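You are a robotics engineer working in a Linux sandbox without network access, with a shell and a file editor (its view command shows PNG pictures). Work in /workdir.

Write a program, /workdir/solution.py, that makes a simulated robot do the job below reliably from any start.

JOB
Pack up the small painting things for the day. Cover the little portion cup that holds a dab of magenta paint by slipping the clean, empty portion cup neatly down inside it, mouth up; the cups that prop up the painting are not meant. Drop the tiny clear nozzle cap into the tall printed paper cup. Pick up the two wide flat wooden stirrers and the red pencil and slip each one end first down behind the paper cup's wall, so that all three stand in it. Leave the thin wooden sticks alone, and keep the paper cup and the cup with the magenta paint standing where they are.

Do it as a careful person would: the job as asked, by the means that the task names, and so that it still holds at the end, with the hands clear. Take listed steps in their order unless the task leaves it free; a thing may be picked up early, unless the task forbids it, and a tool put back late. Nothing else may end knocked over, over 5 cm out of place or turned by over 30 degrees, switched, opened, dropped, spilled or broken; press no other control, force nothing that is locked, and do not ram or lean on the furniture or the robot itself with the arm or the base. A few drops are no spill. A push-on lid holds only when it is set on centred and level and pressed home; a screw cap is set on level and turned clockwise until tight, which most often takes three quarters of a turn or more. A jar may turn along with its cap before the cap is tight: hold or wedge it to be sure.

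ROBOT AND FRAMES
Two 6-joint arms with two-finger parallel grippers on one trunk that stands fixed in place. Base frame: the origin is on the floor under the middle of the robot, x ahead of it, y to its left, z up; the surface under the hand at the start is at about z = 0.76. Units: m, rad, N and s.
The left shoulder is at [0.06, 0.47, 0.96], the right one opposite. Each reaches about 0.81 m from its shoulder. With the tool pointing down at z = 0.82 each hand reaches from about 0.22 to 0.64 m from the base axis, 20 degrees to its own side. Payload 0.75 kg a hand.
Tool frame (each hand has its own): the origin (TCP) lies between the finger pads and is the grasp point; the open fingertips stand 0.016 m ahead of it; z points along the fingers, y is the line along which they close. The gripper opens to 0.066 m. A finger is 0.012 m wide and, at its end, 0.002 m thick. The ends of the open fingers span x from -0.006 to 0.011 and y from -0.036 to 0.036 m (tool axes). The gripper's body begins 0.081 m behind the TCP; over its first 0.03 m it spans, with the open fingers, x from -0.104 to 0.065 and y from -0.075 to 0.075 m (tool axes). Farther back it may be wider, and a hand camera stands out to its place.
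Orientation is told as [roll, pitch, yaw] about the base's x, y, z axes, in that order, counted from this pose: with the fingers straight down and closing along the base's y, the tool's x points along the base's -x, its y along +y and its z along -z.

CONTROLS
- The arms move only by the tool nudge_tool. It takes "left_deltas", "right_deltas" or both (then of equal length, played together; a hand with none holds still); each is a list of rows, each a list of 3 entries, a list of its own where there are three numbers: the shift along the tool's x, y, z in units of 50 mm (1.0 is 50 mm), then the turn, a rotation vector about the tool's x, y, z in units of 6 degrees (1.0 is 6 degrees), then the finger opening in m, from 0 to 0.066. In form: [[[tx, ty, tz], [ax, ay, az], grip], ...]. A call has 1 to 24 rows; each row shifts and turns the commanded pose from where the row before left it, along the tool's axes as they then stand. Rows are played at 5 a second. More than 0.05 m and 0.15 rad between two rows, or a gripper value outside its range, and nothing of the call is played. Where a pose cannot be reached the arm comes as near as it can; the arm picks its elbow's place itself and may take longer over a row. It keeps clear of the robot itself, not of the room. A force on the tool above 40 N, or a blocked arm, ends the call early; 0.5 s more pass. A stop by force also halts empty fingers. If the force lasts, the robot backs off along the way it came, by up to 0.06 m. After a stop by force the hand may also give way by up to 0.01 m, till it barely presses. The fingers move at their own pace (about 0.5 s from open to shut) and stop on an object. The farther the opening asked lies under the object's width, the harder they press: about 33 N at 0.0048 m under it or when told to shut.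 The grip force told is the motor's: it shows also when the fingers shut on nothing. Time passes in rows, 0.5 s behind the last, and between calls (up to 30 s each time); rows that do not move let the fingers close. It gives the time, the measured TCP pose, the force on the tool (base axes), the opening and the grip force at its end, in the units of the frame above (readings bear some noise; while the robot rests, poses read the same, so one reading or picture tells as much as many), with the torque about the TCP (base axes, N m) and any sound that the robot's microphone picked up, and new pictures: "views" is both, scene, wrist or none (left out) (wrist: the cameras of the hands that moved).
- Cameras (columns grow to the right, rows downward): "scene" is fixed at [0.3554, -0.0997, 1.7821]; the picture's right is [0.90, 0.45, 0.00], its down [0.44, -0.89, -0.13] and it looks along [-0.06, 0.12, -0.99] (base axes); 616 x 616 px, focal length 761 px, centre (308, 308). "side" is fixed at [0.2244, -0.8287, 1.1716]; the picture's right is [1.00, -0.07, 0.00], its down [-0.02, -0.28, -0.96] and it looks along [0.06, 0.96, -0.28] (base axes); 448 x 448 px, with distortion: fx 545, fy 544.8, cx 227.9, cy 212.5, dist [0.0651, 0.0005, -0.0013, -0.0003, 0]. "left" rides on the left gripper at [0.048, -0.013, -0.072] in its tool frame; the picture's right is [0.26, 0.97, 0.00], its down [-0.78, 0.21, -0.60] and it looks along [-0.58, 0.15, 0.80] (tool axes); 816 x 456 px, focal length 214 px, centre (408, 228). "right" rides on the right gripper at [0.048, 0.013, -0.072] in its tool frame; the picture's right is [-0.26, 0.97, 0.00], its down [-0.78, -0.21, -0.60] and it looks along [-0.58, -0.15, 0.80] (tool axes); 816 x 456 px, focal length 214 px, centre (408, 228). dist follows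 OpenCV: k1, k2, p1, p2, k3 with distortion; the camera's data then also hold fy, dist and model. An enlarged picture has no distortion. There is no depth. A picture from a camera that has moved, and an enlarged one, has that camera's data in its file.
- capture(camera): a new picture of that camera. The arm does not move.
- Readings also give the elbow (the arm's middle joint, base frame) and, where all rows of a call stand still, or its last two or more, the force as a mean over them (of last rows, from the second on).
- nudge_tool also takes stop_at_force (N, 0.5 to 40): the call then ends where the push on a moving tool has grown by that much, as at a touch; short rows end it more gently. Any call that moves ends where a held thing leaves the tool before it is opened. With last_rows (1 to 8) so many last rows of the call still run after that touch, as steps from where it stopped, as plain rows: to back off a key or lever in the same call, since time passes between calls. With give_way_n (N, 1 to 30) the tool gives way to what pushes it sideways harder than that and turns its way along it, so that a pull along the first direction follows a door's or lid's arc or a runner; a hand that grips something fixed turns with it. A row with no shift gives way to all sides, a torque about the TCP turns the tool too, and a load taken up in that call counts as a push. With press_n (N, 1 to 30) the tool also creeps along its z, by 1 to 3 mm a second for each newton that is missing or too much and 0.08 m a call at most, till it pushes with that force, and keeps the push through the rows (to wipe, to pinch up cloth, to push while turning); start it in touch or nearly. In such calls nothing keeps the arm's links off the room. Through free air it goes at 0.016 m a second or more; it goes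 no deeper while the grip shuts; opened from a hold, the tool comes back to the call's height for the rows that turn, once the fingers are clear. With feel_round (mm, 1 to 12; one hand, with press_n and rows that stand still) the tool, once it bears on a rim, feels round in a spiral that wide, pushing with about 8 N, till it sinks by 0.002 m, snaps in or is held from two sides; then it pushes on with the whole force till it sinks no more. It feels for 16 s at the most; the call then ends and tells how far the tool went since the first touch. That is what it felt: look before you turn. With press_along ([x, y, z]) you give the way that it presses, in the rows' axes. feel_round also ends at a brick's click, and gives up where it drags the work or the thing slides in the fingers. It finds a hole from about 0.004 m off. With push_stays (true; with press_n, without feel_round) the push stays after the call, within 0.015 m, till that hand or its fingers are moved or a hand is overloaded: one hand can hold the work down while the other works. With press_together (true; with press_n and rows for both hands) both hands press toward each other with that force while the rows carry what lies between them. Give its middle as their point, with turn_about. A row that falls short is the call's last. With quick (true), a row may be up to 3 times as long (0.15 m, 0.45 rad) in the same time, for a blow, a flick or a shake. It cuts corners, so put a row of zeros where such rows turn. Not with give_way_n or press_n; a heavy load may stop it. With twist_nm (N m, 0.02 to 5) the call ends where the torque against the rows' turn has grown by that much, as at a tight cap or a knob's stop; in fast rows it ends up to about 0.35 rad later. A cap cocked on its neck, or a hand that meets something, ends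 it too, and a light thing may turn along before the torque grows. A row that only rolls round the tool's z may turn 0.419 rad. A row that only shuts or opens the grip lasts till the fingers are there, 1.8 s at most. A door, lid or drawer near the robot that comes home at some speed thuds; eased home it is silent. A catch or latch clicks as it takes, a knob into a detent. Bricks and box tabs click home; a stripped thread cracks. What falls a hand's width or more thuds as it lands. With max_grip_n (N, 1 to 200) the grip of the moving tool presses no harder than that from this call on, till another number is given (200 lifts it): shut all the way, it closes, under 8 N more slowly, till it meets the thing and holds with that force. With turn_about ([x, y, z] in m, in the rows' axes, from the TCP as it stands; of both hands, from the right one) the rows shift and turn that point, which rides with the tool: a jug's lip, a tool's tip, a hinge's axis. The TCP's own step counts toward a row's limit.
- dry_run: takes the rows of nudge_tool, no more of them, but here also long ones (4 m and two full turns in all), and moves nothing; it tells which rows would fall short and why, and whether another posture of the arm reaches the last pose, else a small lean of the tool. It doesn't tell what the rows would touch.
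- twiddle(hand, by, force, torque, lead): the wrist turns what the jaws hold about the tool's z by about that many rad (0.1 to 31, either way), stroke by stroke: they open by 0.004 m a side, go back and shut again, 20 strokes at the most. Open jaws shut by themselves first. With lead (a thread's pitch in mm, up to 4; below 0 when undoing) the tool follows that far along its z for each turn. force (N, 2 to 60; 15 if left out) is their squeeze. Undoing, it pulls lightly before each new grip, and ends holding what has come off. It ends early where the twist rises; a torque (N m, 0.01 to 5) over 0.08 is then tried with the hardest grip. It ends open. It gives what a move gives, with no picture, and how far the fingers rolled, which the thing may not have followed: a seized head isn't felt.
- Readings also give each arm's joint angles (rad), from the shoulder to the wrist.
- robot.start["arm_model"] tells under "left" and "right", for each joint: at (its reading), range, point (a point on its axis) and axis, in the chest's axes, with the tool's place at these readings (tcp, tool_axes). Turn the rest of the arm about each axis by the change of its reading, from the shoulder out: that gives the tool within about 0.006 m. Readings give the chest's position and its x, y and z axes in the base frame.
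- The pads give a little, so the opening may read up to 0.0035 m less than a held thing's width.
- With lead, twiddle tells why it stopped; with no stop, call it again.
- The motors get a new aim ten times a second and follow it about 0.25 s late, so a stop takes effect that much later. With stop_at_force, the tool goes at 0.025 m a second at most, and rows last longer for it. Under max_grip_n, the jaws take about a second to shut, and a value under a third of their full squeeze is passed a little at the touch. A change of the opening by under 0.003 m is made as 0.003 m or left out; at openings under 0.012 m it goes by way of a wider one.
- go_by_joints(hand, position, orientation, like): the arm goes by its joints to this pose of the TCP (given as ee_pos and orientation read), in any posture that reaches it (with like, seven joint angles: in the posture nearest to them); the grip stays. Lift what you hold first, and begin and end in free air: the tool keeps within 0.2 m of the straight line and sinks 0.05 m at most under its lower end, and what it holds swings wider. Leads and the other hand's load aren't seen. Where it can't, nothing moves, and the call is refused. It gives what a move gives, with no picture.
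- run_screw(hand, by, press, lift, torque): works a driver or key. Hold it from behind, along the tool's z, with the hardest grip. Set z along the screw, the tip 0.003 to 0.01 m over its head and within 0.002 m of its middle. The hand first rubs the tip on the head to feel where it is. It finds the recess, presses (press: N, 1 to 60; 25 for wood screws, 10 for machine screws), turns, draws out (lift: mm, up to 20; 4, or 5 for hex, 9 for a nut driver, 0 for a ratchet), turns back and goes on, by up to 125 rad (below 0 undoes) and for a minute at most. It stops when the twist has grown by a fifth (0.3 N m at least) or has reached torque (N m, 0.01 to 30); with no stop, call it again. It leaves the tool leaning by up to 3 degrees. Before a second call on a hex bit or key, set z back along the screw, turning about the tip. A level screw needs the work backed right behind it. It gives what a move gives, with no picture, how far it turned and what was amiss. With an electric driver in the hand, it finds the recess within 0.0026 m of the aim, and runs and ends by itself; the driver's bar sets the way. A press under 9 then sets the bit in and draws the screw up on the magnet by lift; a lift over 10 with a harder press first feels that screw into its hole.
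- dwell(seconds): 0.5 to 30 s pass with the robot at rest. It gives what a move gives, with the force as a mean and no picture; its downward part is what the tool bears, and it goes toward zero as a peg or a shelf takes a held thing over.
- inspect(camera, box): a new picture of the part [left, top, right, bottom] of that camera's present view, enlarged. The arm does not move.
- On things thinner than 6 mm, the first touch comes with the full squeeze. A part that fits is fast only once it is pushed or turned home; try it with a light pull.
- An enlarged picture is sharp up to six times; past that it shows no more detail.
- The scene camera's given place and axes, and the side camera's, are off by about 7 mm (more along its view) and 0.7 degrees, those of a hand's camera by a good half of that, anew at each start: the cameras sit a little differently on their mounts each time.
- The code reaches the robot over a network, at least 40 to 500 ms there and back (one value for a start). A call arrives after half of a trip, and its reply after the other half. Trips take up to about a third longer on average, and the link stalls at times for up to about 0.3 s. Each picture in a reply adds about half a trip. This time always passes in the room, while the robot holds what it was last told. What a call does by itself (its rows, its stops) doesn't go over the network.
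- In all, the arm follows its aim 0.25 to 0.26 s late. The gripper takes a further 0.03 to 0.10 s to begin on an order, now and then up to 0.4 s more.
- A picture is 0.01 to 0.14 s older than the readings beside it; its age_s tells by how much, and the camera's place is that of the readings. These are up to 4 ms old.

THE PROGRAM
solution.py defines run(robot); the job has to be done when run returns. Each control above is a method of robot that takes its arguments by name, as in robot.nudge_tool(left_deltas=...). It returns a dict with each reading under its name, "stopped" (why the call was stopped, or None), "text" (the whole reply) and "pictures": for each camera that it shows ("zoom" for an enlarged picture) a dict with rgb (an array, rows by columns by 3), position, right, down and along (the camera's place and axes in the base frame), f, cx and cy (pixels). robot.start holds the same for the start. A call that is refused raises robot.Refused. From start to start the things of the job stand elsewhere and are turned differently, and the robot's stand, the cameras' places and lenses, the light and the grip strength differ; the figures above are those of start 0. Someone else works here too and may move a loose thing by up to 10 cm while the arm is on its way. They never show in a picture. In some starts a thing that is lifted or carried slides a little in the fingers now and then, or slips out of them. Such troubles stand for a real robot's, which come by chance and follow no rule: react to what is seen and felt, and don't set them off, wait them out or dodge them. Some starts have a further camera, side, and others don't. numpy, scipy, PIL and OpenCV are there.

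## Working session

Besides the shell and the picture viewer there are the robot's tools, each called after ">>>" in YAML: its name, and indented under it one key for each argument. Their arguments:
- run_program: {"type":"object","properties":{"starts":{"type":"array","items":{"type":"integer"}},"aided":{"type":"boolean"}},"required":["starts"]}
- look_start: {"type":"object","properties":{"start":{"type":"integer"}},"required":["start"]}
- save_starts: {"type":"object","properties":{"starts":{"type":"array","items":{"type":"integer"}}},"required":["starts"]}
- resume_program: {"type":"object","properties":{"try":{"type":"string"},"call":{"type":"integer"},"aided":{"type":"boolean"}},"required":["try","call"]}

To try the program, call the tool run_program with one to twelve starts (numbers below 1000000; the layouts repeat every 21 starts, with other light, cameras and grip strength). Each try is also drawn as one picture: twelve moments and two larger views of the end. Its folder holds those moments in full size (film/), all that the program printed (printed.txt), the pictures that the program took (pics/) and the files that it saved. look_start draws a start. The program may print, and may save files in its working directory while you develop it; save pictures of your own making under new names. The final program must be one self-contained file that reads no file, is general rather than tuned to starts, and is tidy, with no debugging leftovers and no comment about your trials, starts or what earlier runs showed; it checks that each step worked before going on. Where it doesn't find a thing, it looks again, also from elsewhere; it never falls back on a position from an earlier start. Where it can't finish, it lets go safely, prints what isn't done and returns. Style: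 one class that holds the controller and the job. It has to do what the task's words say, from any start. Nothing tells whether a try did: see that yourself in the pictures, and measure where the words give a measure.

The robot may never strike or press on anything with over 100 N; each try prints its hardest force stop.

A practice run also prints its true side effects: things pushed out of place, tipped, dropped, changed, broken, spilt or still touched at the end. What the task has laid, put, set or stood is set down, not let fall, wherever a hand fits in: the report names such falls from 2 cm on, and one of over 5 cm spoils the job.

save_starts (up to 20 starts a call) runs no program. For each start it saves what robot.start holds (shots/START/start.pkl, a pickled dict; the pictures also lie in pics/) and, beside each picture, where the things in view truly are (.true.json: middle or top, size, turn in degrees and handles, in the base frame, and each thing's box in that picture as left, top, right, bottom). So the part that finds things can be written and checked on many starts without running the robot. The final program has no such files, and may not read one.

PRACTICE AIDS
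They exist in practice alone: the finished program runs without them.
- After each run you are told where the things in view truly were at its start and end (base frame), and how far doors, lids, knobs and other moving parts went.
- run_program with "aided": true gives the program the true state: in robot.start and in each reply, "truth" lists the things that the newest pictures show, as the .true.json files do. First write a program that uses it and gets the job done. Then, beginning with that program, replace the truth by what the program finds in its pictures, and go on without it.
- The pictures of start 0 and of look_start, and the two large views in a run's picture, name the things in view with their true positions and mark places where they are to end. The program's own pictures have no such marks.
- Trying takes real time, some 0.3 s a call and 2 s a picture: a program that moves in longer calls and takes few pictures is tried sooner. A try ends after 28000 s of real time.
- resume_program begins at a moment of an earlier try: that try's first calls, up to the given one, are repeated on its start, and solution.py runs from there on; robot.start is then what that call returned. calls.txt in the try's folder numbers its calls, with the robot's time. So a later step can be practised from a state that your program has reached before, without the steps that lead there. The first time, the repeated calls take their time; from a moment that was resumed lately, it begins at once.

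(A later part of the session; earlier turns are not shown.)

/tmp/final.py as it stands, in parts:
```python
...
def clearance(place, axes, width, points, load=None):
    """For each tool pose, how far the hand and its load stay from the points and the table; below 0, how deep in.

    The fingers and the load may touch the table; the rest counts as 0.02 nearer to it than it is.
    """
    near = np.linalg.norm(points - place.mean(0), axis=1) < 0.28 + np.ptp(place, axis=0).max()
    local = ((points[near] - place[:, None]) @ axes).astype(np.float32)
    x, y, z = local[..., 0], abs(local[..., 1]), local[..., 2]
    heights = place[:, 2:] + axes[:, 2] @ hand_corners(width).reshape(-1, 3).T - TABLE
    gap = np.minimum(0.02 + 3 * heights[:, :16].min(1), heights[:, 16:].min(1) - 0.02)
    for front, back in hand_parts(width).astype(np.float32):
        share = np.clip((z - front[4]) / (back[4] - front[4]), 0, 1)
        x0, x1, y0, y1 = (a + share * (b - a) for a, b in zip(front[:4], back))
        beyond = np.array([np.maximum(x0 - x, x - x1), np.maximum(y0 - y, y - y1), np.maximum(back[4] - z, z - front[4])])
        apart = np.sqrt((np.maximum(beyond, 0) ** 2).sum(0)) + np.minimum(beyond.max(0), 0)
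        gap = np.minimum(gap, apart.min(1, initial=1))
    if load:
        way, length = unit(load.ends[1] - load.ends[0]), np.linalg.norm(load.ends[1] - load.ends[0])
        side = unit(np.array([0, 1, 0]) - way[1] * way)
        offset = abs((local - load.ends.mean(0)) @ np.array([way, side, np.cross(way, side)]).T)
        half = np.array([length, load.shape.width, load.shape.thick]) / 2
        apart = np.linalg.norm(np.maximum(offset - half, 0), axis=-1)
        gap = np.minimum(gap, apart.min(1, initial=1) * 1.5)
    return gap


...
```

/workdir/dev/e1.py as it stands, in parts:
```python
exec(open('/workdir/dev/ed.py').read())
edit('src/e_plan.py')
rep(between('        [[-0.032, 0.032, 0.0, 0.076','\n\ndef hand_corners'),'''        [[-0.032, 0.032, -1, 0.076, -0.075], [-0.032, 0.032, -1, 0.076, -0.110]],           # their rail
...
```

```bash
cd /workdir; sed -n 1,430p src/f_job.py
```

```text
# ---------------------------------------------------------------------------- the job

# Poses of the left hand, as place, yaw and lean; the right hand's are their mirror images.
PARKED = (0.25, 0.42, 1.05), -1.35, -0.4
VIEWPOINTS = [((0.27, 0.24, 0.98), -0.3), ((0.28, 0.06, 0.97), 0.2), ((0.37, 0.06, 0.98), -1.0),
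              ((0.46, 0.16, 0.97), -2.0), ((0.38, 0.30, 0.96), -1.3)]
CUP_HOLD = TIP - [0, 0, 0.012]              # where a held cup's rim lies, tool frame
CAP_HOLD = TIP - [0, 0, 0.008]              # where a held cap's middle lies
CUP_OPENING, CAP_OPENING = 0.054, 0.032     # of the fingers as they come down round these
WANTED = {CLEAN_CUP: 1, NOZZLE_CAP: 1, WIDE_STIRRER: 2, RED_PENCIL: 1}     # in the job's order
STICKS = {WIDE_STIRRER: STIRRER, RED_PENCIL: PENCIL}
UNFIT = -2.2                                # a plan with a lower mark is not tried
ATTEMPTS = 6                                # for each thing
JOINT_SLACK = np.array([0.001, 0.0015, 0.002, 0.003, 0.003, 0.006])        # smaller turns need no new lead


def tool_reading(reply, name):
    turn = Rotation.from_euler("xyz", reply[name + "_orientation"]).as_matrix()
    return np.array(reply[name + "_ee_pos"]), turn @ DOWN


class Packer:
    """The controller of both arms and the job itself."""

    class Mishap(Exception):
        """A step did not go as planned."""

    def __init__(self, robot):
        self.robot = robot
        self.arms = [self.new_arm("left", 1), self.new_arm("right", -1)]
        self.note(robot.start)
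        self.error = np.zeros(len(SCENE_DOUBT) + 2 * len(ARM_DOUBT))
        self.sightings = []
        self.overhead = as_view(robot.start["pictures"]["scene"])
        self.first = self.fixed = self.marks = self.rims = None
        self.loose = []                     # the things that stand or lie on the table
        self.packed = []                    # those that are where they belong
        self.vacant = []                    # spots where a close look found nothing
        self.tries = Counter()

    def new_arm(self, name, side):
        """What is known of an arm and its camera at the start."""
        start = self.robot.start
        place, axes = tool_reading(start, name)
        view = as_view(start["pictures"][name])
        shoulder = np.round(np.add(start["chest position"], start["arm_model"][name]["point"][1]), 3)
        return Record(name=name, side=side, shoulder=shoulder, view=view, camera_axes=axes.T @ view.axes,
                      tip_in_camera=(place + axes @ TIP - view.place) @ view.axes,
                      error=np.zeros(len(ARM_DOUBT)), grip=OPEN, load=None, command=None, parked=False, cruise=0.0,
                      setbacks=[])

    # ---- moving

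    def note(self, reply):
        for arm in self.arms:
            arm.q = inverse(arm.shoulder, *tool_reading(reply, arm.name))
            arm.width = reply[arm.name + "_width"]

    def pose(self, arm):
        return true_pose(arm, arm.q, arm.error)

    def play(self, arm, commands, **options):
        """Takes the command through these joint angles, one row each unless they lie far apart."""
        rows = []
        for command in commands:
            (a, a_axes), (b, b_axes) = forward(arm.shoulder, arm.command), forward(arm.shoulder, command)
            count = int(max(np.linalg.norm(b - a) / 0.042, np.linalg.norm(unrot(a_axes.T @ b_axes)) / 0.13)) + 1
            for q in np.linspace(arm.command, command, count + 1)[1:]:
                b, b_axes = forward(arm.shoulder, q)
                rows.append([((b - a) @ a_axes / 0.05).tolist(),
                             (unrot(a_axes.T @ b_axes) / np.radians(6)).tolist(), arm.grip])
                a, a_axes = b, b_axes
            arm.command = command
        for part in np.array_split(np.arange(len(rows)), (len(rows) + 23) // 24):
            reply = self.robot.nudge_tool(**{arm.name + "_deltas": [rows[i] for i in part]}, **options)
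            self.note(reply)
            if reply["stopped"] or "out of reach" in reply["text"]:
                arm.command = arm.q
                raise self.Mishap(f"the {arm.name} arm stopped: {reply['stopped'] or 'out of reach'}")

    def follow(self, arm, path, speed, **options):
        """Follows a path of joint angles smoothly, leading each joint by what its friction takes."""
        place, axes = forward(arm.shoulder, path)
        turns = np.linalg.norm(unrot(axes[1:] @ axes[:-1].swapaxes(1, 2)), axis=1)
        length = np.r_[0, np.cumsum(np.maximum(np.linalg.norm(np.diff(place, axis=0), axis=1), turns / 4) + 1e-9)]
        times = np.linspace(0, 1, int(length[-1] / (0.2 * speed) * 1.2) + 3)[1:]
        stations = length[-1] * (times - 0.8 * np.sin(2 * np.pi * times) / (2 * np.pi) * 0.4)
        lead, last, commands = arm.command - arm.q, path[0], []
        for q in np.array([np.interp(stations, length, joint) for joint in path.T]).T:
            low, high = friction_band(q)
            moved = abs(q - last) > JOINT_SLACK
            lead, last = np.where(moved, np.where(q > last, high, low), lead), np.where(moved, q, last)
            commands.append(q + lead)
        self.play(arm, commands + commands[-1:], **options)

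    def settle(self, arm, place, axes, slack, upright=0.6):
        """Works the joints through their friction until the tool is at the pose.

        upright is the weight of a miss in height.
        """
        goal, weights = joints_for(arm, place, axes), np.array([1, 1, upright, 0.08, 0.08, 0.08])
        low, high = friction_band(goal)
        for _ in range(5):
            now, now_axes = self.pose(arm)
            lead = arm.command - arm.q
            turns = correction(arm.q, goal, lead > (low + high) / 2, weights)
            if np.linalg.norm(weights * np.r_[place - now, unrot(now_axes.T @ axes)]) < slack or not turns.any():
                break
            spare = 0.12 * (high - low)
            lead = np.where(turns > 0, np.maximum(lead, high - spare), np.minimum(lead, low + spare))
            lead = np.clip(lead, low - 0.02, high + 0.02)
            self.play(arm, [np.where(turns != 0, arm.q + turns + lead, arm.command)] * 2)

    def slide(self, arm, place, axes, speed=0.05, **options):
        """Moves the tool along a straight line."""
        now, now_axes = self.pose(arm)
        shares = np.linspace(0, 1, 15)[:, None]
        path = joints_for(arm, now + shares * (place - now), rot(shares * unrot(axes @ now_axes.T)) @ now_axes)
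        if joint_margin(path[-1]) < -0.1:
            raise self.Mishap(f"the {arm.name} arm cannot reach")
        self.follow(arm, path, speed, **options)

    def lift(self, arm, height, speed=0.06):
        place, axes = self.pose(arm)
        self.slide(arm, place + UP * height, axes, speed)

    def travel(self, arm, place, axes):
        """Moves the tool to a pose over everything that is in the way."""
        points = self.obstacles()
        rise, descent = headroom(arm, *self.pose(arm), points), headroom(arm, place, axes, points)
        arm.parked, arm.cruise = False, 0.0
        if rise:
            self.lift(arm, rise)
        path = route(arm, joints_for(arm, place + UP * descent, axes), points)
        if path is None:
            raise self.Mishap(f"no free way for the {arm.name} arm")
        self.follow(arm, path, 0.11)
        if descent:
            self.slide(arm, place, axes)
        arm.cruise = place[2]

    def park(self, arm):
        """Takes the arm out of the overhead picture, and makes its command known exactly."""
        place, axes = own_pose(arm, *PARKED)
        arm.grip = OPEN
        if arm.command is not None:
            self.travel(arm, place, axes)
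        self.note(self.robot.go_by_joints(hand=arm.name, position=place.tolist(),
                                          orientation=[0.0, PARKED[2], PARKED[1] * arm.side]))
        arm.command, arm.parked = inverse(arm.shoulder, place, axes), True

    def set_grip(self, arm, width, **options):
        arm.grip = float(np.clip(width, 0, OPEN))
        self.play(arm, [arm.command] * (1 if width else 3), **options)

    def take(self, arm, thing, ends, force):
        """Shuts the fingers on a thing; the ends are those of its axis."""
        self.set_grip(arm, 0, max_grip_n=force)
        if not 2 * min(radii(thing.shape)) - 0.0055 < arm.width < thing.shape.width + 0.004:
            raise self.Mishap(f"the fingers missed the {thing.name}")
        place, axes = self.pose(arm)
        ends = (ends - place) @ axes
        ends[:, 1] = 0
        arm.load = Record(thing=thing, shape=thing.shape, ends=ends, size=arm.width, origin=(place, axes))

    def holds(self, arm):
        return arm.load is not None and arm.width > arm.load.size - 0.004

    def check_load(self, arm):
        if not self.holds(arm):
            raise self.Mishap(f"the {arm.load.thing.name} slipped out")

    def let_go(self, arm, gap):
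        self.set_grip(arm, arm.width + 2 * gap)
        arm.load = None

    def withdraw(self, arm):
        """Backs the hand out of whatever it was doing, puts back what it holds, and parks it."""
        arm.setbacks += [self.pose(arm)] + ([arm.load.origin] if arm.load else [])
        if not self.holds(arm):
            self.let_go(arm, 0.006)
        self.lift(arm, max(arm.cruise - self.pose(arm)[0][2], 0.0), 0.04)
        if self.holds(arm):
            place, axes = arm.load.origin
            self.travel(arm, place + UP * 0.07, axes)
            self.slide(arm, place + UP * 0.003, axes, 0.03)
            self.let_go(arm, 0.006)
            self.lift(arm, 0.07)
        self.park(arm)

    # ---- seeing

    def things(self, *without):
        held = [arm.load.thing for arm in self.arms if arm.load]
        return [t for t in self.loose + self.packed if not any(t is other for other in (*without, *held))]

    def obstacles(self, *without):
        return np.vstack([self.fixed] + [surface(thing) for thing in self.things(*without)])

    def scene(self):
        return shifted(self.overhead, self.error[:len(SCENE_DOUBT)])

    def hand_view(self, arm, picture=None):
        return placed(as_view(picture) if picture else arm.view, *camera_pose(arm, arm.q, arm.error))

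    def close_up(self, camera, view, points):
        """An enlarged picture of the part of a camera's view that shows these points."""
        size = np.array(view.rgb.shape[1::-1])
        pixels = np.clip(project(view, points), 0, size)
        half = size / 2 * np.clip((np.ptp(pixels, axis=0) / size).max(), 1 / 6, 1)
        middle = np.clip((pixels.min(0) + pixels.max(0)) / 2, half, size - half)
        box = np.round(np.r_[middle - half, middle + half]).astype(int).tolist()
        return placed(as_view(self.robot.inspect(camera=camera, box=box)["pictures"]["zoom"]), view.place, view.axes)

    def covered(self, view, pad=0.003):
        """Mask of what the things cover in a picture, but for sticks that lie flat."""
        return hull_mask(view, [outline(thing, pad) for thing in self.things() if not is_flat(thing)])

    def add(self, thing):
        """Notes a thing that a picture shows, unless it is known already."""
        middle = thing.ends.mean(0)
        if not any(level_gap(middle, other.ends.mean(0)) < 0.02 and other.shape is thing.shape or
                   level_gap(middle, other.ends[0]) < PAPER.foot and other.shape is PAPER for other in self.things()):
            self.loose.append(thing)

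    def named(self, name):
        return [thing for thing in self.loose if thing.name == name]

    def count(self, name):
        return sum(thing.name == name for thing in self.packed)

    def forget(self, name):
        self.loose, self.packed = ([t for t in things if t.name != name] for things in (self.loose, self.packed))

    def pack(self, *things):
        self.loose = [thing for thing in self.loose if not any(thing is other for other in things)]
        self.packed += things

    def missing(self, name):
        return not self.named(name) and self.count(name) < WANTED.get(name, 1)

    def doubt(self, ends):
        """What a thing seen here loses in score, for each close look that found nothing at this place."""
        return 0.08 * sum(level_gap(ends.mean(0), spot) < 0.02 for spot in self.vacant)

    def spot(self, view):
        """Notes the standing cups and the lying sticks that a picture shows."""
        for foot in [] if self.named(PAPER_CUP) else find_cups(view, PAPER)[:1]:
            self.add(standing(PAPER_CUP, PAPER, fit_cup(view, foot, PAPER, 0.004)[0]))
        for foot in find_cups(view, PORTION):
            foot, score = fit_cup(view, foot, PORTION, 0.003)
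            if score > 0.85:
                name = PAINT_CUP if shows_paint(view, foot) and not self.count(PAINT_CUP) else CLEAN_CUP
                if name == PAINT_CUP:
                    self.loose = [t for t in self.loose if t.name != name and level_gap(t.ends[0], foot) > 0.02]
                self.add(standing(name, PORTION, foot))
        hidden = self.covered(view)
        for name, shape in STICKS.items():
            for ends in find_sticks(view, hidden, shape):
                ends, score = fit_stick(view, hidden, shape, ends, 0.008)
                if score - self.doubt(ends) > 0.3:
                    self.add(Record(name=name, shape=shape, ends=ends))

    def spot_round(self, camera, view, name):
        """Looks closely at likely places for the cap, or for the clean cup once it has toppled."""
        hidden = hull_mask(view, [outline(thing, 0.004) for thing in self.things()])
        if name == NOZZLE_CAP:
            shape, near, spots = CAP, 0.012, find_specks(view, hidden)
        else:
            shape, near, spots = PORTION, 0.025, find_changes(view, self.first, hidden | dark_parts(self.first))
        fits = []
        for spot in [spot for spot in spots if np.hypot(*(self.fixed - spot).T[:2]).min() > 0.012][:5]:
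            zoom = self.close_up(camera, view, outline(standing(name, shape, spot), near + 0.012))
            ends, score = fit_round(zoom, self.covered(zoom), shape, spot, near)
            lying_cap = shape is CAP and unit(ends[1] - ends[0])[2] < 0.5      # any two parallel edges look like it
            fits.append((ends, score - self.doubt(ends) - 0.05 * lying_cap))
            if fits[-1][1] > 0.36:
                break
        self.trace("specks", name, np.array([fit[1] for fit in fits]))
        ends, score = max(fits, key=lambda fit: fit[1], default=(None, 0))
        if score > 0.26:
            self.add(Record(name=name, shape=shape, ends=ends))

    def spot_cap_inside(self, view, paper):
        """Notes the cap as packed if the picture shows it on the paper cup's floor."""
        hidden = ~hull_mask(view, [circle(paper.ends[1], PAPER.mouth - 0.003)])
        hidden |= grow(stick_colour(view, STIRRER) + stick_colour(view, PENCIL) > 0.7, 4)
        ends, score = fit_round(view, hidden, CAP, paper.ends[0] + UP * PAPER.floor, PAPER.foot - CAP.foot)
        self.trace("inside", score, (ends - paper.ends[0]) * 1000)
        if score > 0.25:
            self.forget(NOZZLE_CAP)
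            self.pack(Record(name=NOZZLE_CAP, shape=CAP, ends=ends))

    def views_of(self, points, *without):
        """Enlarged pictures of these points from above and from the hands."""
        hands = [(arm.name, self.hand_view(arm)) for arm in self.arms if all(arm is not other for other in without)]
        return [self.close_up(camera, view, points) for camera, view in [("scene", self.scene()), *hands]]

    def spot_standing(self, paper):
        """Notes how the sticks stand in the paper cup; two stirrers may rest face to face as one."""
        views = self.views_of(np.vstack([outline(paper, 0.01), circle(paper.ends[1] + UP * 0.06, 0.08)]))
        for name, shape in STICKS.items():
            most = WANTED[name] - len(self.named(name))
            found = find_standing(views, paper, shape, self.count(name), most)
            found += found[-1:] * (min(self.count(name), most) - len(found))
            self.packed = [thing for thing in self.packed if thing.name != name]
            self.packed += [Record(name=name, shape=shape, ends=ends) for ends in found]

    def survey(self):
        """Finds all things anew, with both arms parked."""
        self.overhead = as_view(self.robot.capture(camera="scene")["pictures"]["scene"])
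        view = self.scene()
        self.first = placed(self.first or view, view.place, view.axes)
        self.fixed = fixed_obstacles(self.first)
        papers, self.loose = self.named(PAPER_CUP), self.named(PAINT_CUP)
        for paper in papers:
            foot, score = fit_cup(view, fit_cup(view, paper.ends[0], PAPER, 0.012)[0], PAPER, 0.012)
            if score > 0.45:
                self.add(standing(PAPER_CUP, PAPER, foot))
        self.spot(view)
        for paper in self.named(PAPER_CUP):
            if self.tries[NOZZLE_CAP] and not self.named(NOZZLE_CAP):
                self.spot_cap_inside(self.close_up("scene", view, outline(paper, 0.02)), paper)
            if self.tries[WIDE_STIRRER]:
                self.spot_standing(paper)
        for painted in self.named(PAINT_CUP):
            if self.missing(CLEAN_CUP) and not shows_paint(view, painted.ends[0]):
                self.loose.append(standing(CLEAN_CUP, PORTION, painted.ends[0] + UP * NESTED))
        for name in filter(self.missing, (CLEAN_CUP, NOZZLE_CAP)):
            self.spot_round("scene", view, name)
        self.marks = find_marks(view, self.covered(view, 0.006), [t for t in self.loose if is_flat(t)])
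        self.rims = [Record(pixel=project(view, t.ends[1]), z=t.ends[1, 2], thing=t)
                     for t in self.loose if t.shape in (PORTION, PAPER) and stands_on_table(t)]

    def look_for(self, name):
        """If the overhead picture showed no thing of this name, looks for it with the hands."""
        for arm in self.arms:
            for paper in self.named(PAPER_CUP) if name == NOZZLE_CAP and self.missing(name) else []:
                self.peer_into(arm, paper)
            for viewpoint in VIEWPOINTS:
                if self.missing(name):
                    self.travel(arm, *own_pose(arm, *viewpoint))
                    view = self.hand_view(arm, self.robot.capture(camera=arm.name)["pictures"][arm.name])
                    self.spot(view)
                    if name == NOZZLE_CAP:
                        self.spot_round(arm.name, view, name)
            if not arm.parked:
                self.park(arm)

    def peer_into(self, arm, paper):
        """Looks for the cap on the paper cup's floor, if this hand can get over it."""
        pose = lookout(arm, paper.ends[1] + UP * 0.13, self.obstacles())
        if pose:
            self.travel(arm, *pose)
            self.spot_cap_inside(self.close_up(arm.name, self.hand_view(arm), outline(paper, 0.005)), paper)

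    def find(self, name):
        if name not in WANTED:
            self.look_for(name)
        if not self.named(name):
            raise self.Mishap(f"no {name} is to be seen")
        return self.named(name)[0]

    def sight(self, arm, q, view, rough=False):
        """Notes where a hand camera's picture shows the marks and the cups' rims."""
        view = placed(view, *camera_pose(arm, q, arm.error))
        hidden = dark_parts(view) | self.covered(view)
        if rough:
            view = align_roughly(view, hidden, self.marks)
        marks, pixels = match_marks(view, hidden, self.marks, 5)
        pixels = list(pixels)
        for rim in self.rims:
            top = cast(self.scene(), rim.pixel, rim.z)
            if in_picture(view, project(view, top), 20):
                foot, score = fit_cup(view, at_height(top, TABLE), rim.thing.shape, 0.007)
                if score > (0.8 if rim.thing.shape is PORTION else 0.6):
                    marks.append(rim)
                    pixels.append(project(view, at_height(foot, rim.z)))
        if len(marks) >= (5 if rough else 2):
            self.sightings.append(sighting(arm, q, view, marks, np.array(pixels)))

    def learn(self):
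        self.error, misses = adjust(self.arms, self.overhead, self.sightings, self.error)
        for arm, error in zip(self.arms, self.error[len(SCENE_DOUBT):].reshape(2, -1)):
            arm.error = error
        return misses

    def take_bearings(self, arm):
        view = as_view(self.robot.capture(camera=arm.name)["pictures"][arm.name])
        self.sight(arm, arm.q, view)
        self.learn()

    def calibrate(self):
        """Finds out how the arms and the overhead camera truly stand."""
        shots = []
        for arm in self.arms:
            fingers = []
            for viewpoint in VIEWPOINTS:
                self.travel(arm, *own_pose(arm, *viewpoint))
                shots.append((arm, arm.q, as_view(self.robot.capture(camera=arm.name)["pictures"][arm.name])))
                place, axes = self.pose(arm)
                around = place + (TIP + np.array(list(product([-0.02, 0.03], [-0.05, 0.05], [0])))) @ axes.T
                fingers.append(self.close_up(arm.name, self.hand_view(arm), around))
            arm.tip_in_camera = tip_in_camera(arm, fingers, arm.width)
            self.park(arm)
        for rough in (True, False):
            self.sightings = []
            for shot in shots:
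                self.sight(*shot, rough)
            self.learn()
            if rough:
                self.loose = []
                self.survey()

    def find_again(self, view, thing, near):
        """Measures a thing in an enlarged picture, and checks that it is still where it was."""
        if is_flat(thing):
            ends, score = fit_stick(view, dark_parts(view, 0.3) | self.covered(view), thing.shape, thing.ends, near)
            least = 0.25
        elif stands_on_table(thing) and thing.shape is not CAP:
            foot, score = fit_cup(view, thing.ends[0], thing.shape, near)
            ends, least = thing.ends + foot - thing.ends[0], 0.65 if thing.shape is PORTION else 0.3
        else:
            spread = [near / 2] * 2 + ([0.004, 0.2, 0.2, 0] if is_stacked(thing) else [0.0005, 0.005, 0.005, 0.08])
            scorer = outline_scorer(view, hull_mask(view, []), thing.shape, thing.ends[1])
            (ends, score), least = fit_pose(scorer, thing.ends, np.eye(3), spread), 0.2
        self.trace("find_again", thing.name, score, (ends - thing.ends) * 1000)
        if score < least:
            self.vacant.append(thing.ends.mean(0))
            raise self.Mishap(f"the {thing.name} is not where it was")
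```

```bash
cd /workdir; sed -n 430,820p src/f_job.py
```

```text
            raise self.Mishap(f"the {thing.name} is not where it was")
        thing.ends = ends

    def look_at(self, arm, thing, near):
        self.find_again(self.close_up(arm.name, self.hand_view(arm), outline(thing, near + 0.012)), thing, near)

    def trace(self, *what):
        pass

    # ---- the steps

    def come_over(self, arm, thing, grasp, height):
        """Brings the open hand over a thing, checking on the way; grasp() gives the pose to take it."""
        place, axes = grasp()
        self.travel(arm, place + UP * 0.09, axes)
        self.take_bearings(arm)
        self.look_at(arm, thing, 0.010)
        place, axes = grasp()
        self.slide(arm, place + UP * height, axes)
        self.settle(arm, place + UP * height, axes, 0.002)
        self.look_at(arm, thing, 0.005)
        return grasp()

    def aim_cup(self, arm, painted):
        """Measures the held cup and the one under it in one picture; gives the pose that centres it."""
        place, axes = self.pose(arm)
        held = Record(shape=PORTION, ends=place + arm.load.ends @ axes.T)
        view = self.close_up(arm.name, self.hand_view(arm), np.vstack([outline(held, 0.012), outline(painted, 0.008)]))
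        held.ends, upper = fit_pose(outline_scorer(view, hull_mask(view, []), PORTION, place), held.ends, axes,
                                    [0.002, 0.0003, 0.002, 0.005, 0.08, 0])
        ends, lower = fit_pose(outline_scorer(view, hull_mask(view, [outline(held, 0.001)]), PORTION, painted.ends[1]),
                               painted.ends, np.eye(3), [0.002, 0.002, 0.0007, 0, 0, 0])
        self.trace("aim", upper, lower, ((held.ends - place) @ axes - arm.load.ends) * 1000, (ends - painted.ends)[1] * 1000, (held.ends[0] - ends[1]) * 1000)
        if upper < 0.28 or lower < 0.13:
            raise self.Mishap("the two portion cups are not where they should be")
        arm.load.ends, painted.ends = (held.ends - place) @ axes, ends
        return held.ends[0] - ends[1]

    def plan_cup(self, cup, end, goals, outer=None):
        """The best way to take the clean cup by this end and set it on one of the goals.

        To set it into an outer cup, the fingers close level, and the hand leans so that its camera
        sees that cup past the load.
        """
        frame = frame_along(cup.ends[end] - cup.ends[1 - end])
        picking_points = self.obstacles(cup, outer if is_stacked(cup) else None)
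        slants = [0.0] if outer else np.radians([-25, -12, 0, 12, 25])
        plans = []
        for arm in self.arms:
            pick = grasps(arm, cup.ends[end], frame, CUP_HOLD, CUP_OPENING, picking_points, slants)
            blind = 4 * np.maximum(pick.leans - 0.05, 0) if outer else 0
            picking = pick.marks - 0.6 * pick.leans ** 2 - blind - 2 * pick.axes[..., 2, 1] ** 2
            for goal in [goal for goal in goals if outer or goal[0, 1] * arm.side > 0]:
                turned = turn_onto(frame[:, 2], goal[end] - goal[1 - end]) @ frame
                put = grasps(arm, goal[end], turned, CUP_HOLD, CUP_OPENING, self.obstacles(cup, outer), slants)
                marks = picking[:, :, None] + (put.marks - put.axes[..., 2, 1] ** 2)[:, None]
                marks -= 0.02 * (pick.yaws[0, :, None] - put.yaws[0]) ** 2
                i, j, k = np.unravel_index(marks.argmax(), marks.shape)
                plans.append(Record(mark=marks.max(), arm=arm, picking=pick.axes[i, j], axes=put.axes[i, k], goal=goal))
        plan = max(plans, key=lambda plan: plan.mark)
        self.trace("plan", plan.mark, plan.arm.name, plan.picking[:, 2], plan.picking[2, 1], plan.axes[:, 2])
        return plan

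    def check_plan(self, mark, name):
        if mark < UNFIT:
            raise self.Mishap(f"no hand can get at the {name}")

    def reach_round(self, arm, thing, axes, hold, share, height):
        """Brings the hand over a round thing; the point hold is to meet this share of its height."""
        planned = axis_of(thing)

        def grasp():
            turned = turn_onto(planned, axis_of(thing)) @ axes
            return thing.ends[0] + share * (thing.ends[1] - thing.ends[0]) - turned @ hold, turned
        return self.come_over(arm, thing, grasp, height)

    def pick_up(self, arm, thing, place, axes, force):
        self.slide(arm, place, axes, 0.03)
        self.settle(arm, place, axes, 0.0015)
        self.take(arm, thing, thing.ends, force)
        self.trace("taken")
        self.lift(arm, 0.05)
        self.check_load(arm)

    def move_cup(self, cup, spots):
        """Sets the clean cup down on one of these spots: on its side if it stood on its mouth, else upright."""
        if axis_of(cup)[2] > -0.5:
            end, goals = 1, resting(PORTION, spots, 0.0, 0.0)
        else:
            end, goals = 0, np.vstack([resting(PORTION, spots, yaw, 1.85) for yaw in np.arange(6) * np.pi / 3])
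        plan = self.plan_cup(cup, end, goals)
        self.check_plan(plan.mark, CLEAN_CUP)
        arm, axes = plan.arm, plan.axes
        self.set_grip(arm, CUP_OPENING)
        self.pick_up(arm, cup, *self.reach_round(arm, cup, plan.picking, CUP_HOLD, end, 0.035), 4)
        place = plan.goal.mean(0) - axes @ arm.load.ends.mean(0)
        self.travel(arm, place + UP * 0.04, axes)
        self.trace("turned")
        self.slide(arm, place, axes, 0.025)
        self.let_go(arm, 0.012)
        self.trace("stood")
        self.lift(arm, 0.07, 0.04)
        self.park(arm)

    def nest_cup(self):
        """Slips the clean cup into the one with the paint, and checks that it sits level and deep.

        A cup that has toppled, or that stands awkwardly, is first set down in the open.
        """
        painted, clean = self.find(PAINT_CUP), self.find(CLEAN_CUP)
        spots = np.array([open_spot(arm, self.obstacles(clean)) + UP * 0.002 for arm in self.arms])
        plan = self.plan_cup(clean, 1, [painted.ends + UP * NESTED], painted)
        if axis_of(clean)[2] < 0.5 or plan.mark < -0.9 and min(level_gap(clean.ends[0], s) for s in spots) > 0.03:
            return self.move_cup(clean, spots)
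        self.check_plan(plan.mark, CLEAN_CUP)
        arm = plan.arm
        self.set_grip(arm, CUP_OPENING)
        place, picking = self.reach_round(arm, clean, plan.picking, CUP_HOLD, 1, 0.025)
        if not is_nested(clean, painted):
            self.pick_up(arm, clean, place, picking, 4)
            self.slip_cup_in(arm, plan.axes, painted)
            clean.ends = painted.ends + UP * NESTED
            self.look_at(arm, clean, 0.006)
        self.lift(arm, 0.04)
        if not is_nested(clean, painted):
            raise self.Mishap("the clean cup sits askew")
        self.pack(clean, painted)
        self.park(arm)

    def slip_cup_in(self, arm, axes, painted):
        """Centres the held cup over the other by sight, lowers it in, and lets go."""
        place = stepped_back(arm, painted.ends[1] + UP * 0.012 - axes @ arm.load.ends[0], axes)
        self.travel(arm, place, axes)
        self.settle(arm, place, axes, 0.002)
        self.look_at(arm, painted, 0.006)
        self.aim_cup(arm, painted)
        axes = turn_onto(axes @ (arm.load.ends[1] - arm.load.ends[0]), UP) @ axes

        def lower_to(height, slack):
            goal = painted.ends[1] + UP * height - axes @ arm.load.ends[0]
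            self.slide(arm, goal, axes, 0.02)
            self.settle(arm, goal, axes, slack, upright=0.25)
            self.check_load(arm)

        lower_to(0.006, 0.001)
        self.aim_cup(arm, painted)
        for _ in range(4):
            lower_to(0.002, 0.0006)
            if np.hypot(*self.aim_cup(arm, painted)[:2]) < 0.0011:
                break
        lower_to(-0.003, 0.0012)
        lower_to(NESTED + 0.0015 - PORTION.height, 0.002)
        self.trace("lower")
        self.let_go(arm, 0.008)
        self.lift(arm, 0.03, 0.03)

    def plan_cap(self, cap, paper):
        """The arm and its axes for taking the cap, and its places and axes for dropping it."""
        way, points = axis_of(cap), self.obstacles(cap)
        plans = []
        for arm in self.arms:
            pick = grasps(arm, cap.ends.mean(0), swing(np.arctan2(way[1], way[0]), 0), CAP_HOLD, CAP_OPENING, points)
            marks = pick.marks - 0.6 * pick.leans ** 2 - 10 * (pick.axes[..., 1] @ way) ** 2
            axes = pick.axes.reshape(-1, 3, 3)[marks.argmax()]
            drop = cap_drops(arm, joints_for(arm, cap.ends[1], axes), paper, CAP_HOLD, points)
            best = drop.marks.argmax()
            plans.append((marks.max() + drop.marks[best], arm, axes, drop.places[best], drop.axes[best]))
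        mark, *plan = max(plans, key=lambda plan: plan[0])
        self.trace("plan", mark, plan[0].name, plan[1][:, 2], plan[3][:, 2])
        self.check_plan(mark, NOZZLE_CAP)
        return plan

    def drop_cap(self):
        """Drops the cap from inside the paper cup's mouth, and looks whether it lies on the floor."""
        cap, paper = self.find(NOZZLE_CAP), self.find(PAPER_CUP)
        arm, picking, places, axes = self.plan_cap(cap, paper)
        hold = CAP_HOLD if stands_on_table(cap) else CAP_HOLD + [0, 0, 0.004]
        self.set_grip(arm, CAP_OPENING)
        self.pick_up(arm, cap, *self.reach_round(arm, cap, picking, hold, 0.5, 0.035), 5)
        self.travel(arm, stepped_back(arm, places[-1], axes), axes)
        planned = paper.ends[0]
        self.look_at(arm, paper, 0.010)
        places = places + paper.ends[0] - planned
        self.slide(arm, places[-1], axes, 0.04)
        self.settle(arm, places[-1], axes, 0.002)
        self.slide(arm, places[0], axes, 0.04)
        self.check_load(arm)
        self.trace("in")
        self.let_go(arm, 0.005)
        self.forget(NOZZLE_CAP)
        self.slide(arm, places[-1], axes)
        self.peer_into(arm, paper)
        self.park(arm)

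    def measure_held_stick(self, arm, paper):
        """Measures how the held stick hangs over the paper cup, from above and from the other hand."""
        place, axes = self.pose(arm)
        load = arm.load
        ends = place + load.ends @ axes.T
        views = self.views_of(np.vstack([outline(paper, 0.02), circle(ends[0], 0.03)]), arm)
        if fit_cup(views[1], paper.ends[0], PAPER, 0.010)[1] < 0.5:
            self.find_again(views[0], paper, 0.010)
        bare = (load.shape.length - load.shape.painted) / 2
        shares = np.linspace(bare + 0.004, load.shape.length - 0.03, 20) / load.shape.length
        scorer = stick_scorer(views, load.shape, ends.mean(0), shares, place + hand_corners(arm.width) @ axes.T)
        found, score = fit_pose(scorer, ends[::-1], axes, [0.003, 0.002, 0.003, 0.015, 0.1, 0.015])
        self.trace("held", score, scorer(ends[None, ::-1], 2)[0], (found[::-1] - ends) @ axes * 1000)
        if score > max(0.45, scorer(ends[None, ::-1], 2)[0] + 0.06):
            trust = min(np.linalg.norm(found[0] - ends[1]) / 0.018, 1)      # a small change may be noise
            load.ends = load.ends + trust * (found[::-1] - ends) @ axes

    def plan_stick(self, name, paper, width):
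        """Which stick of this name to take next, with which arm, and how; None if none can be pinched."""
        plans = []
        for stick, arm in product(self.named(name), self.arms):
            points = self.obstacles(stick)
            for (side, lean), marks in zip(PINCHES, pinches(arm, stick, width, points)):
                if marks.max() > -1.2:
                    end = marks.argmax()
                    place, axes = stick_grasp(stick, end, side, lean)
                    load = Record(ends=(stick.ends[[end, 1 - end]] - place) @ axes, shape=stick.shape)
                    ways = insertions(arm, joints_for(arm, place, axes), paper, load, width, points)
                    mark = marks.max() + ways.marks.max() - lean ** 2 - 0.05 * (side < 0)
                    plans.append((mark, stick, arm, end, side, lean))
        mark, *plan = max(plans, key=lambda plan: plan[0], default=[-np.inf])
        self.trace("plan", mark, *([plan[1].name] + plan[2:] if plan else []))
        return plan or None

    def plan_drag(self, name, width):
        """Which stick of this name to drag, by which share of its length, how far, and with which arm and axes."""
        options, plans = [], []
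        for stick in self.named(name):
            points = self.obstacles(stick)
            for share, shift, moved, scrape in drags(stick, points):
                mark = max(pinches(arm, moved, width, points).max() for arm in self.arms) - scrape
                options.append((mark, stick, share, shift, points))
        for mark, stick, share, shift, points in sorted(options, key=lambda option: -option[0]):
            for arm in self.arms if mark > max([plan[0] for plan in plans], default=-3) else []:
                spot = stick.ends[0] + share * (stick.ends[1] - stick.ends[0]) + UP * 0.004
                ways = [grasps(arm, spot + k * shift, np.eye(3), TIP, 0.0, points) for k in (0, 0.5, 1)]
                marks = np.min([way.marks for way in ways], 0) - 0.6 * ways[0].leans ** 2
                axes = ways[0].axes.reshape(-1, 3, 3)[marks.argmax()]
                plans.append((mark + marks.max(), stick, share, shift, arm, axes))
        mark, *plan = max(plans, key=lambda plan: plan[0], default=[-np.inf])
        self.trace("plan drag", mark, len(plans), *(plan[1:3] + [plan[3].name, plan[4][:, 2]] if plan else []))
        self.check_plan(mark, name)
        return plan

    def drag_stick(self, name, width):
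        """Drags a stick into the open with the tips of the shut fingers."""
        stick, share, shift, arm, axes = self.plan_drag(name, width)

        def touch():
            spot = stick.ends[0] + share * (stick.ends[1] - stick.ends[0])
            corner = TIP + [TIP_HALF_WIDTH * np.clip(-8 * axes[2, 0], -1, 1), 0, 0]
            return spot + UP * stick.shape.thick / 2 - axes @ corner, axes
        self.set_grip(arm, 0.012)
        place, axes = self.come_over(arm, stick, touch, 0.03)
        self.set_grip(arm, 0)
        self.slide(arm, place + UP * 0.008, axes, 0.04)
        self.touch_down(arm, place, axes)
        self.trace("touched")
        pressing = dict(press_n=5, press_along=(-UP @ axes).tolist())
        self.play(arm, [arm.command] * 5, **pressing)
        self.slide(arm, self.pose(arm)[0] + shift, axes, 0.03, **pressing)
        self.trace("dragged")
        self.lift(arm, 0.07)
        self.park(arm)

    def stand_stick(self, name):
        """Pinches a stick near one end, turns it upright, and lowers it into the paper cup."""
        width, paper = self.find(name).shape.width + 2 * STICK_GAP, self.find(PAPER_CUP)
        plan = self.plan_stick(name, paper, width)
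        if plan is None:
            return self.drag_stick(name, width)
        stick, arm, end, side, lean = plan
        place, axes = self.come_over(arm, stick, lambda: stick_grasp(stick, end, side, lean), 0.04)
        self.set_grip(arm, width)
        self.slide(arm, place + UP * 0.008, axes, 0.04)
        self.settle(arm, place + UP * 0.008, axes, 0.001)
        self.touch_down(arm, place, axes)
        self.take(arm, stick, stick.ends[[end, 1 - end]], 18)
        self.trace("taken")
        self.lift(arm, 0.02, 0.03)
        self.lift(arm, 0.07)
        self.check_load(arm)
        self.trace("lifted")

        (low, halfway, high), axes, ends = self.aim_stick(arm, paper, width)
        self.slide(arm, high, axes, 0.03)
        self.check_load(arm)
        self.slide(arm, halfway, axes, 0.05)
        self.settle(arm, halfway, axes, 0.002)
        self.slide(arm, low, axes, 0.025)
        self.trace("in")
        self.let_go(arm, STICK_GAP)
        stick.ends = ends
        self.pack(stick)
        self.slide(arm, low - 0.04 * axes[:, 2], axes)
        self.lift(arm, 0.05)
        self.park(arm)

    def aim_stick(self, arm, paper, width):
        """Hangs the held stick over the paper cup and measures it there.

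        Gives the tool's places, lowest first, and axes for lowering it, and the stick's ends once it is in.
        """
        for _ in range(3):
            ways = insertions(arm, arm.q, paper, arm.load, width, self.obstacles())
            best = ways.marks.argmax()
            self.trace("way", ways.marks[best], ways.axes[best][:, 2])
            places, axes = ways.places[best], ways.axes[best]
            self.travel(arm, places[-1], axes)
            self.settle(arm, places[-1], axes, 0.002)
            self.check_load(arm)
            self.trace("over")
            planned = axes @ arm.load.ends[1] - paper.ends[0]
            self.measure_held_stick(arm, paper)
            miss = at_height(axes @ arm.load.ends[1] - paper.ends[0] - planned, 0)
            if np.linalg.norm(miss) < 0.008:
                return places - miss, axes, ways.foot[best] - np.outer([0, arm.load.shape.length], ways.down[best])
        raise self.Mishap(f"the {arm.load.thing.name} does not stay put in the fingers")

    def touch_down(self, arm, place, axes):
        """Lowers the fingertips in small steps until the table stops them, and eases off."""
        self.slide(arm, place, axes, 0.015)
        step = joints_for(arm, place - UP * 0.002, axes) - joints_for(arm, place, axes)
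        self.trace("touch0", (self.pose(arm)[0] - place) * 1000)
        for _ in range(5):
            before = self.pose(arm)[0][2]
            self.play(arm, [arm.command + step] * 2)
            self.trace("touch", (self.pose(arm)[0] - place) * 1000)
            if before - self.pose(arm)[0][2] < 0.0005:
                self.play(arm, [arm.command - 1.5 * step])
                return
        raise self.Mishap("the fingertips did not meet the table")

    def attempt(self, name):
        """Packs one thing of this name."""
        self.look_for(name)
        if self.count(name) >= WANTED[name]:
            return
        if name == CLEAN_CUP:
            self.nest_cup()
        elif name == NOZZLE_CAP:
            self.drop_cap()
        else:
            self.stand_stick(name)

    def succeeds(self, step, *arguments):
        """Does a step, and tells whether it went as planned."""
        try:
            step(*arguments)
        except (self.Mishap, self.robot.Refused, ValueError) as mishap:
            print(f"Setback: {mishap}.")
            self.trace("MISHAP", mishap)
            return False
        return True

    def get_clear(self):
        """Gets both hands empty and parked."""
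        for arm in self.arms:
            if not (arm.parked or any(self.succeeds(self.withdraw, arm) for _ in range(3))):
                self.succeeds(self.let_go, arm, OPEN)
                raise self.Mishap(f"the {arm.name} arm cannot get clear")

    def work(self):
        """Packs the things in their order; a survey after each attempt tells whether it worked."""
        for arm in self.arms:
            self.park(arm)
        self.survey()
        self.calibrate()
        for name in WANTED:
            for arm in self.arms:
                arm.setbacks = []
            while self.count(name) < WANTED[name] and self.tries[name] < ATTEMPTS * WANTED[name]:
                self.tries[name] += 1
                self.succeeds(self.attempt, name)
                self.get_clear()
                self.survey()

    def run(self):
        if not self.succeeds(self.work):
            self.succeeds(self.get_clear)
        for name in WANTED:
            if self.count(name) < WANTED[name]:
                print(f"Not done: the {name} is not packed.")


def run(robot):
    Packer(robot).run()
```

```bash
cd /workdir; python3 - <<'E'
p='src/e_plan.py'
s=open(p).read()
old="        beyond = np.array([np.maximum(x0 - x, x - x1), np.maximum(y0 - y, y - y1), np.maximum(back[4] - z, z - front[4])])\n"
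new="        beyond = np.maximum([x0 - x, y0 - y, back[4] - z], [x - x1, y - y1, z - front[4]])\n"
assert old in s
open(p,'w').write(s.replace(old,new))
E
python3 dev/final.py /tmp/final.py; dev/build.sh dev/hooks.py; cat dev/hooks.py; cat dev/ev.sh; cat dev/rep.py | head -60
```

```text
unused var pose self
unused var holds self
unused var hand_view self
1874 lines; no docstring: ['score', 'score', 'misses', '__init__']
1956 solution.py


import pickle, time, traceback
np.set_printoptions(precision=2, suppress=True, linewidth=200)
class Spy:
    def __init__(s, robot, dev):
        s.r, s.dev, s.start, s.Refused, s.n = robot, dev, robot.start, robot.Refused, 0
    def __getattr__(s, name):
        def call(**kw):
            r = getattr(s.r, name)(**kw); s.n += 1; s.dev.reply = r if 'left_ee_pos' in r else s.dev.reply
            if r.get('truth'): s.dev.truth = r['truth']
            s.dev.log.append(('call', s.n, name, kw, r))
            if r.get('stopped'): s.dev.out('STOPPED', r['stopped'])
            return r
        return call
class Dev(Packer):
    PICS = True
    def __init__(s, robot):
        s.log = [('start', 0, 'start', {}, robot.start)]; s.f = open('out.txt', 'w'); s.reply = robot.start; s.truth = None
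        super().__init__(Spy(robot, s))
    def out(s, *a):
        print(f'[{s.robot.n}]', *[round(float(x), 3) if isinstance(x, (float, np.floating)) else str(x).replace('\n', '') for x in a], file=s.f, flush=True)
    def trace(s, tag, *a):
        arm = min(s.arms, key=lambda a: abs(s.pose(a)[0][1]))
        if a: return s.out(tag, *a)
        s.out(tag, arm.name, s.pose(arm)[0] * 1000, 'w', arm.width * 1000, 'F', np.array(s.reply[arm.name + '_ft_force']), s.reply[arm.name + '_gripper_force'])
        if s.PICS:
            place, axes = s.pose(arm)
            v = s.close_up(arm.name, s.hand_view(arm), place + np.array(list(product([-0.03, 0.05], [-0.05, 0.05], [0, 0.03]))) @ axes.T)
            s.log.append(('trace', s.robot.n, tag, vars(v), dict(place=place, axes=axes, load=arm.load and arm.load.ends, arm=arm.name)))
    def views_of(s, points, *without):
        vs = super().views_of(points, *without); paper = s.named(PAPER_CUP)[0]; d = dict(paper=paper.ends, truth=s.truth)
        for arm in without: d.update(zip(('place', 'axes'), s.pose(arm)), load=arm.load.ends, name=arm.load.thing.name)
        s.log.append(('held' if without else 'cup', s.robot.n, '', [vars(v) for v in vs], d)); return vs
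    def close_up(s, camera, view, points):
        v = super().close_up(camera, view, points); s.log.append(('zoom', s.robot.n, camera, vars(v), dict(points=points))); return v
    def settle(s, arm, place, axes, *a, **k):
        n, before = s.robot.n, s.pose(arm)[0] - place
        super().settle(arm, place, axes, *a, **k); p, R = s.pose(arm)
        s.out('  settle', before * 1000, s.robot.n - n, (p - place) * 1000, np.degrees(unrot(R @ axes.T)))
    def learn(s):
        m = super().learn(); k = len(s.sightings[-1].z)
        s.out('learn', [len(x.z) for x in s.sightings], 'median', np.median(m), (m < 3).mean(), 'scene', s.error[:6] * 1000); return m
    def survey(s):
        t = time.process_time(); super().survey()
        s.log.append(('survey', s.robot.n, '', vars(s.scene()), dict(things=[(t.name, t.ends.copy()) for t in s.things()])))
        s.out('survey', len(s.marks), ' '.join(f'{t.name[-6:]}{np.round(t.ends.mean(0)[:2] * 1000).astype(int)}' for t in s.loose), '| packed', ' '.join(t.name[-3:] for t in s.packed), round(time.process_time() - t, 1))
    def calibrate(s):
        old = [a.tip_in_camera for a in s.arms]; super().calibrate()
        for a, o in zip(s.arms, old): s.out(a.name, 'cam', -a.camera_axes @ (a.tip_in_camera - o) * 1e3, 'off', np.degrees(a.error[:9]), a.error[9:15] * 1e3, np.degrees(a.error[15:]))
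def run(robot):
    d = Dev(robot)
    try: d.run()
    except Exception: print(traceback.format_exc()[-900:]); d.out(traceback.format_exc())
    finally: pickle.dump(d.log, open('log.pkl', 'wb'))
#!/bin/bash
# ev.sh run lo hi : the events of a run
grep -v -e settle -e learn -e " cam " -e "specks nozzle" -e "\] touch0" -e "\] touch " -e "\] aim" -e inside /workdir/runs/$1/out.txt | awk -v lo=$2 -v hi=$3 '{n=substr($1,2)+0; if (n>=lo && n<=hi) print}' | sed -e 's/\[\[.*//' -e 's/  */ /g' | cut -c1-170
import glob,sys,re,pickle,numpy as np
# one line a run: scores and marks
for pre in sys.argv[1:]:
  for d in sorted(glob.glob(f'/workdir/runs/{pre}*'),key=lambda d:(d[:17],int(d.split('start')[1]))):
    T=open(d+'/out.txt').read().splitlines(); g=lambda k:[l for l in T if l.split(' ',1)[-1].strip().startswith(k)]
    f=lambda l,i:l.split()[i]
    nums=lambda l:[float(a) for a in re.findall(r'-?\d+\.\d*',l)]
    print(d[14:],'plan',' '.join(f'{float(f(l,2)):.1f}{f(l,3)[0]}' for l in g('plan')),'| way',' '.join(f'{float(f(l,2)):.1f}' for l in g('way')),
      '| held',' '.join(f'{float(f(l,2)):.1f}:{np.linalg.norm(nums(l)[-3:]):.0f}' for l in g('held')),'| in',' '.join(f'{float(f(l,2)):.2f}'[1:] for l in g('inside')),'| aims',len(g('aim')),f"{np.hypot(*nums(g('aim')[-1])[-3:-1]):.1f}" if g('aim') else '', '|',g('survey')[-1].split('packed')[1][:-4])
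```

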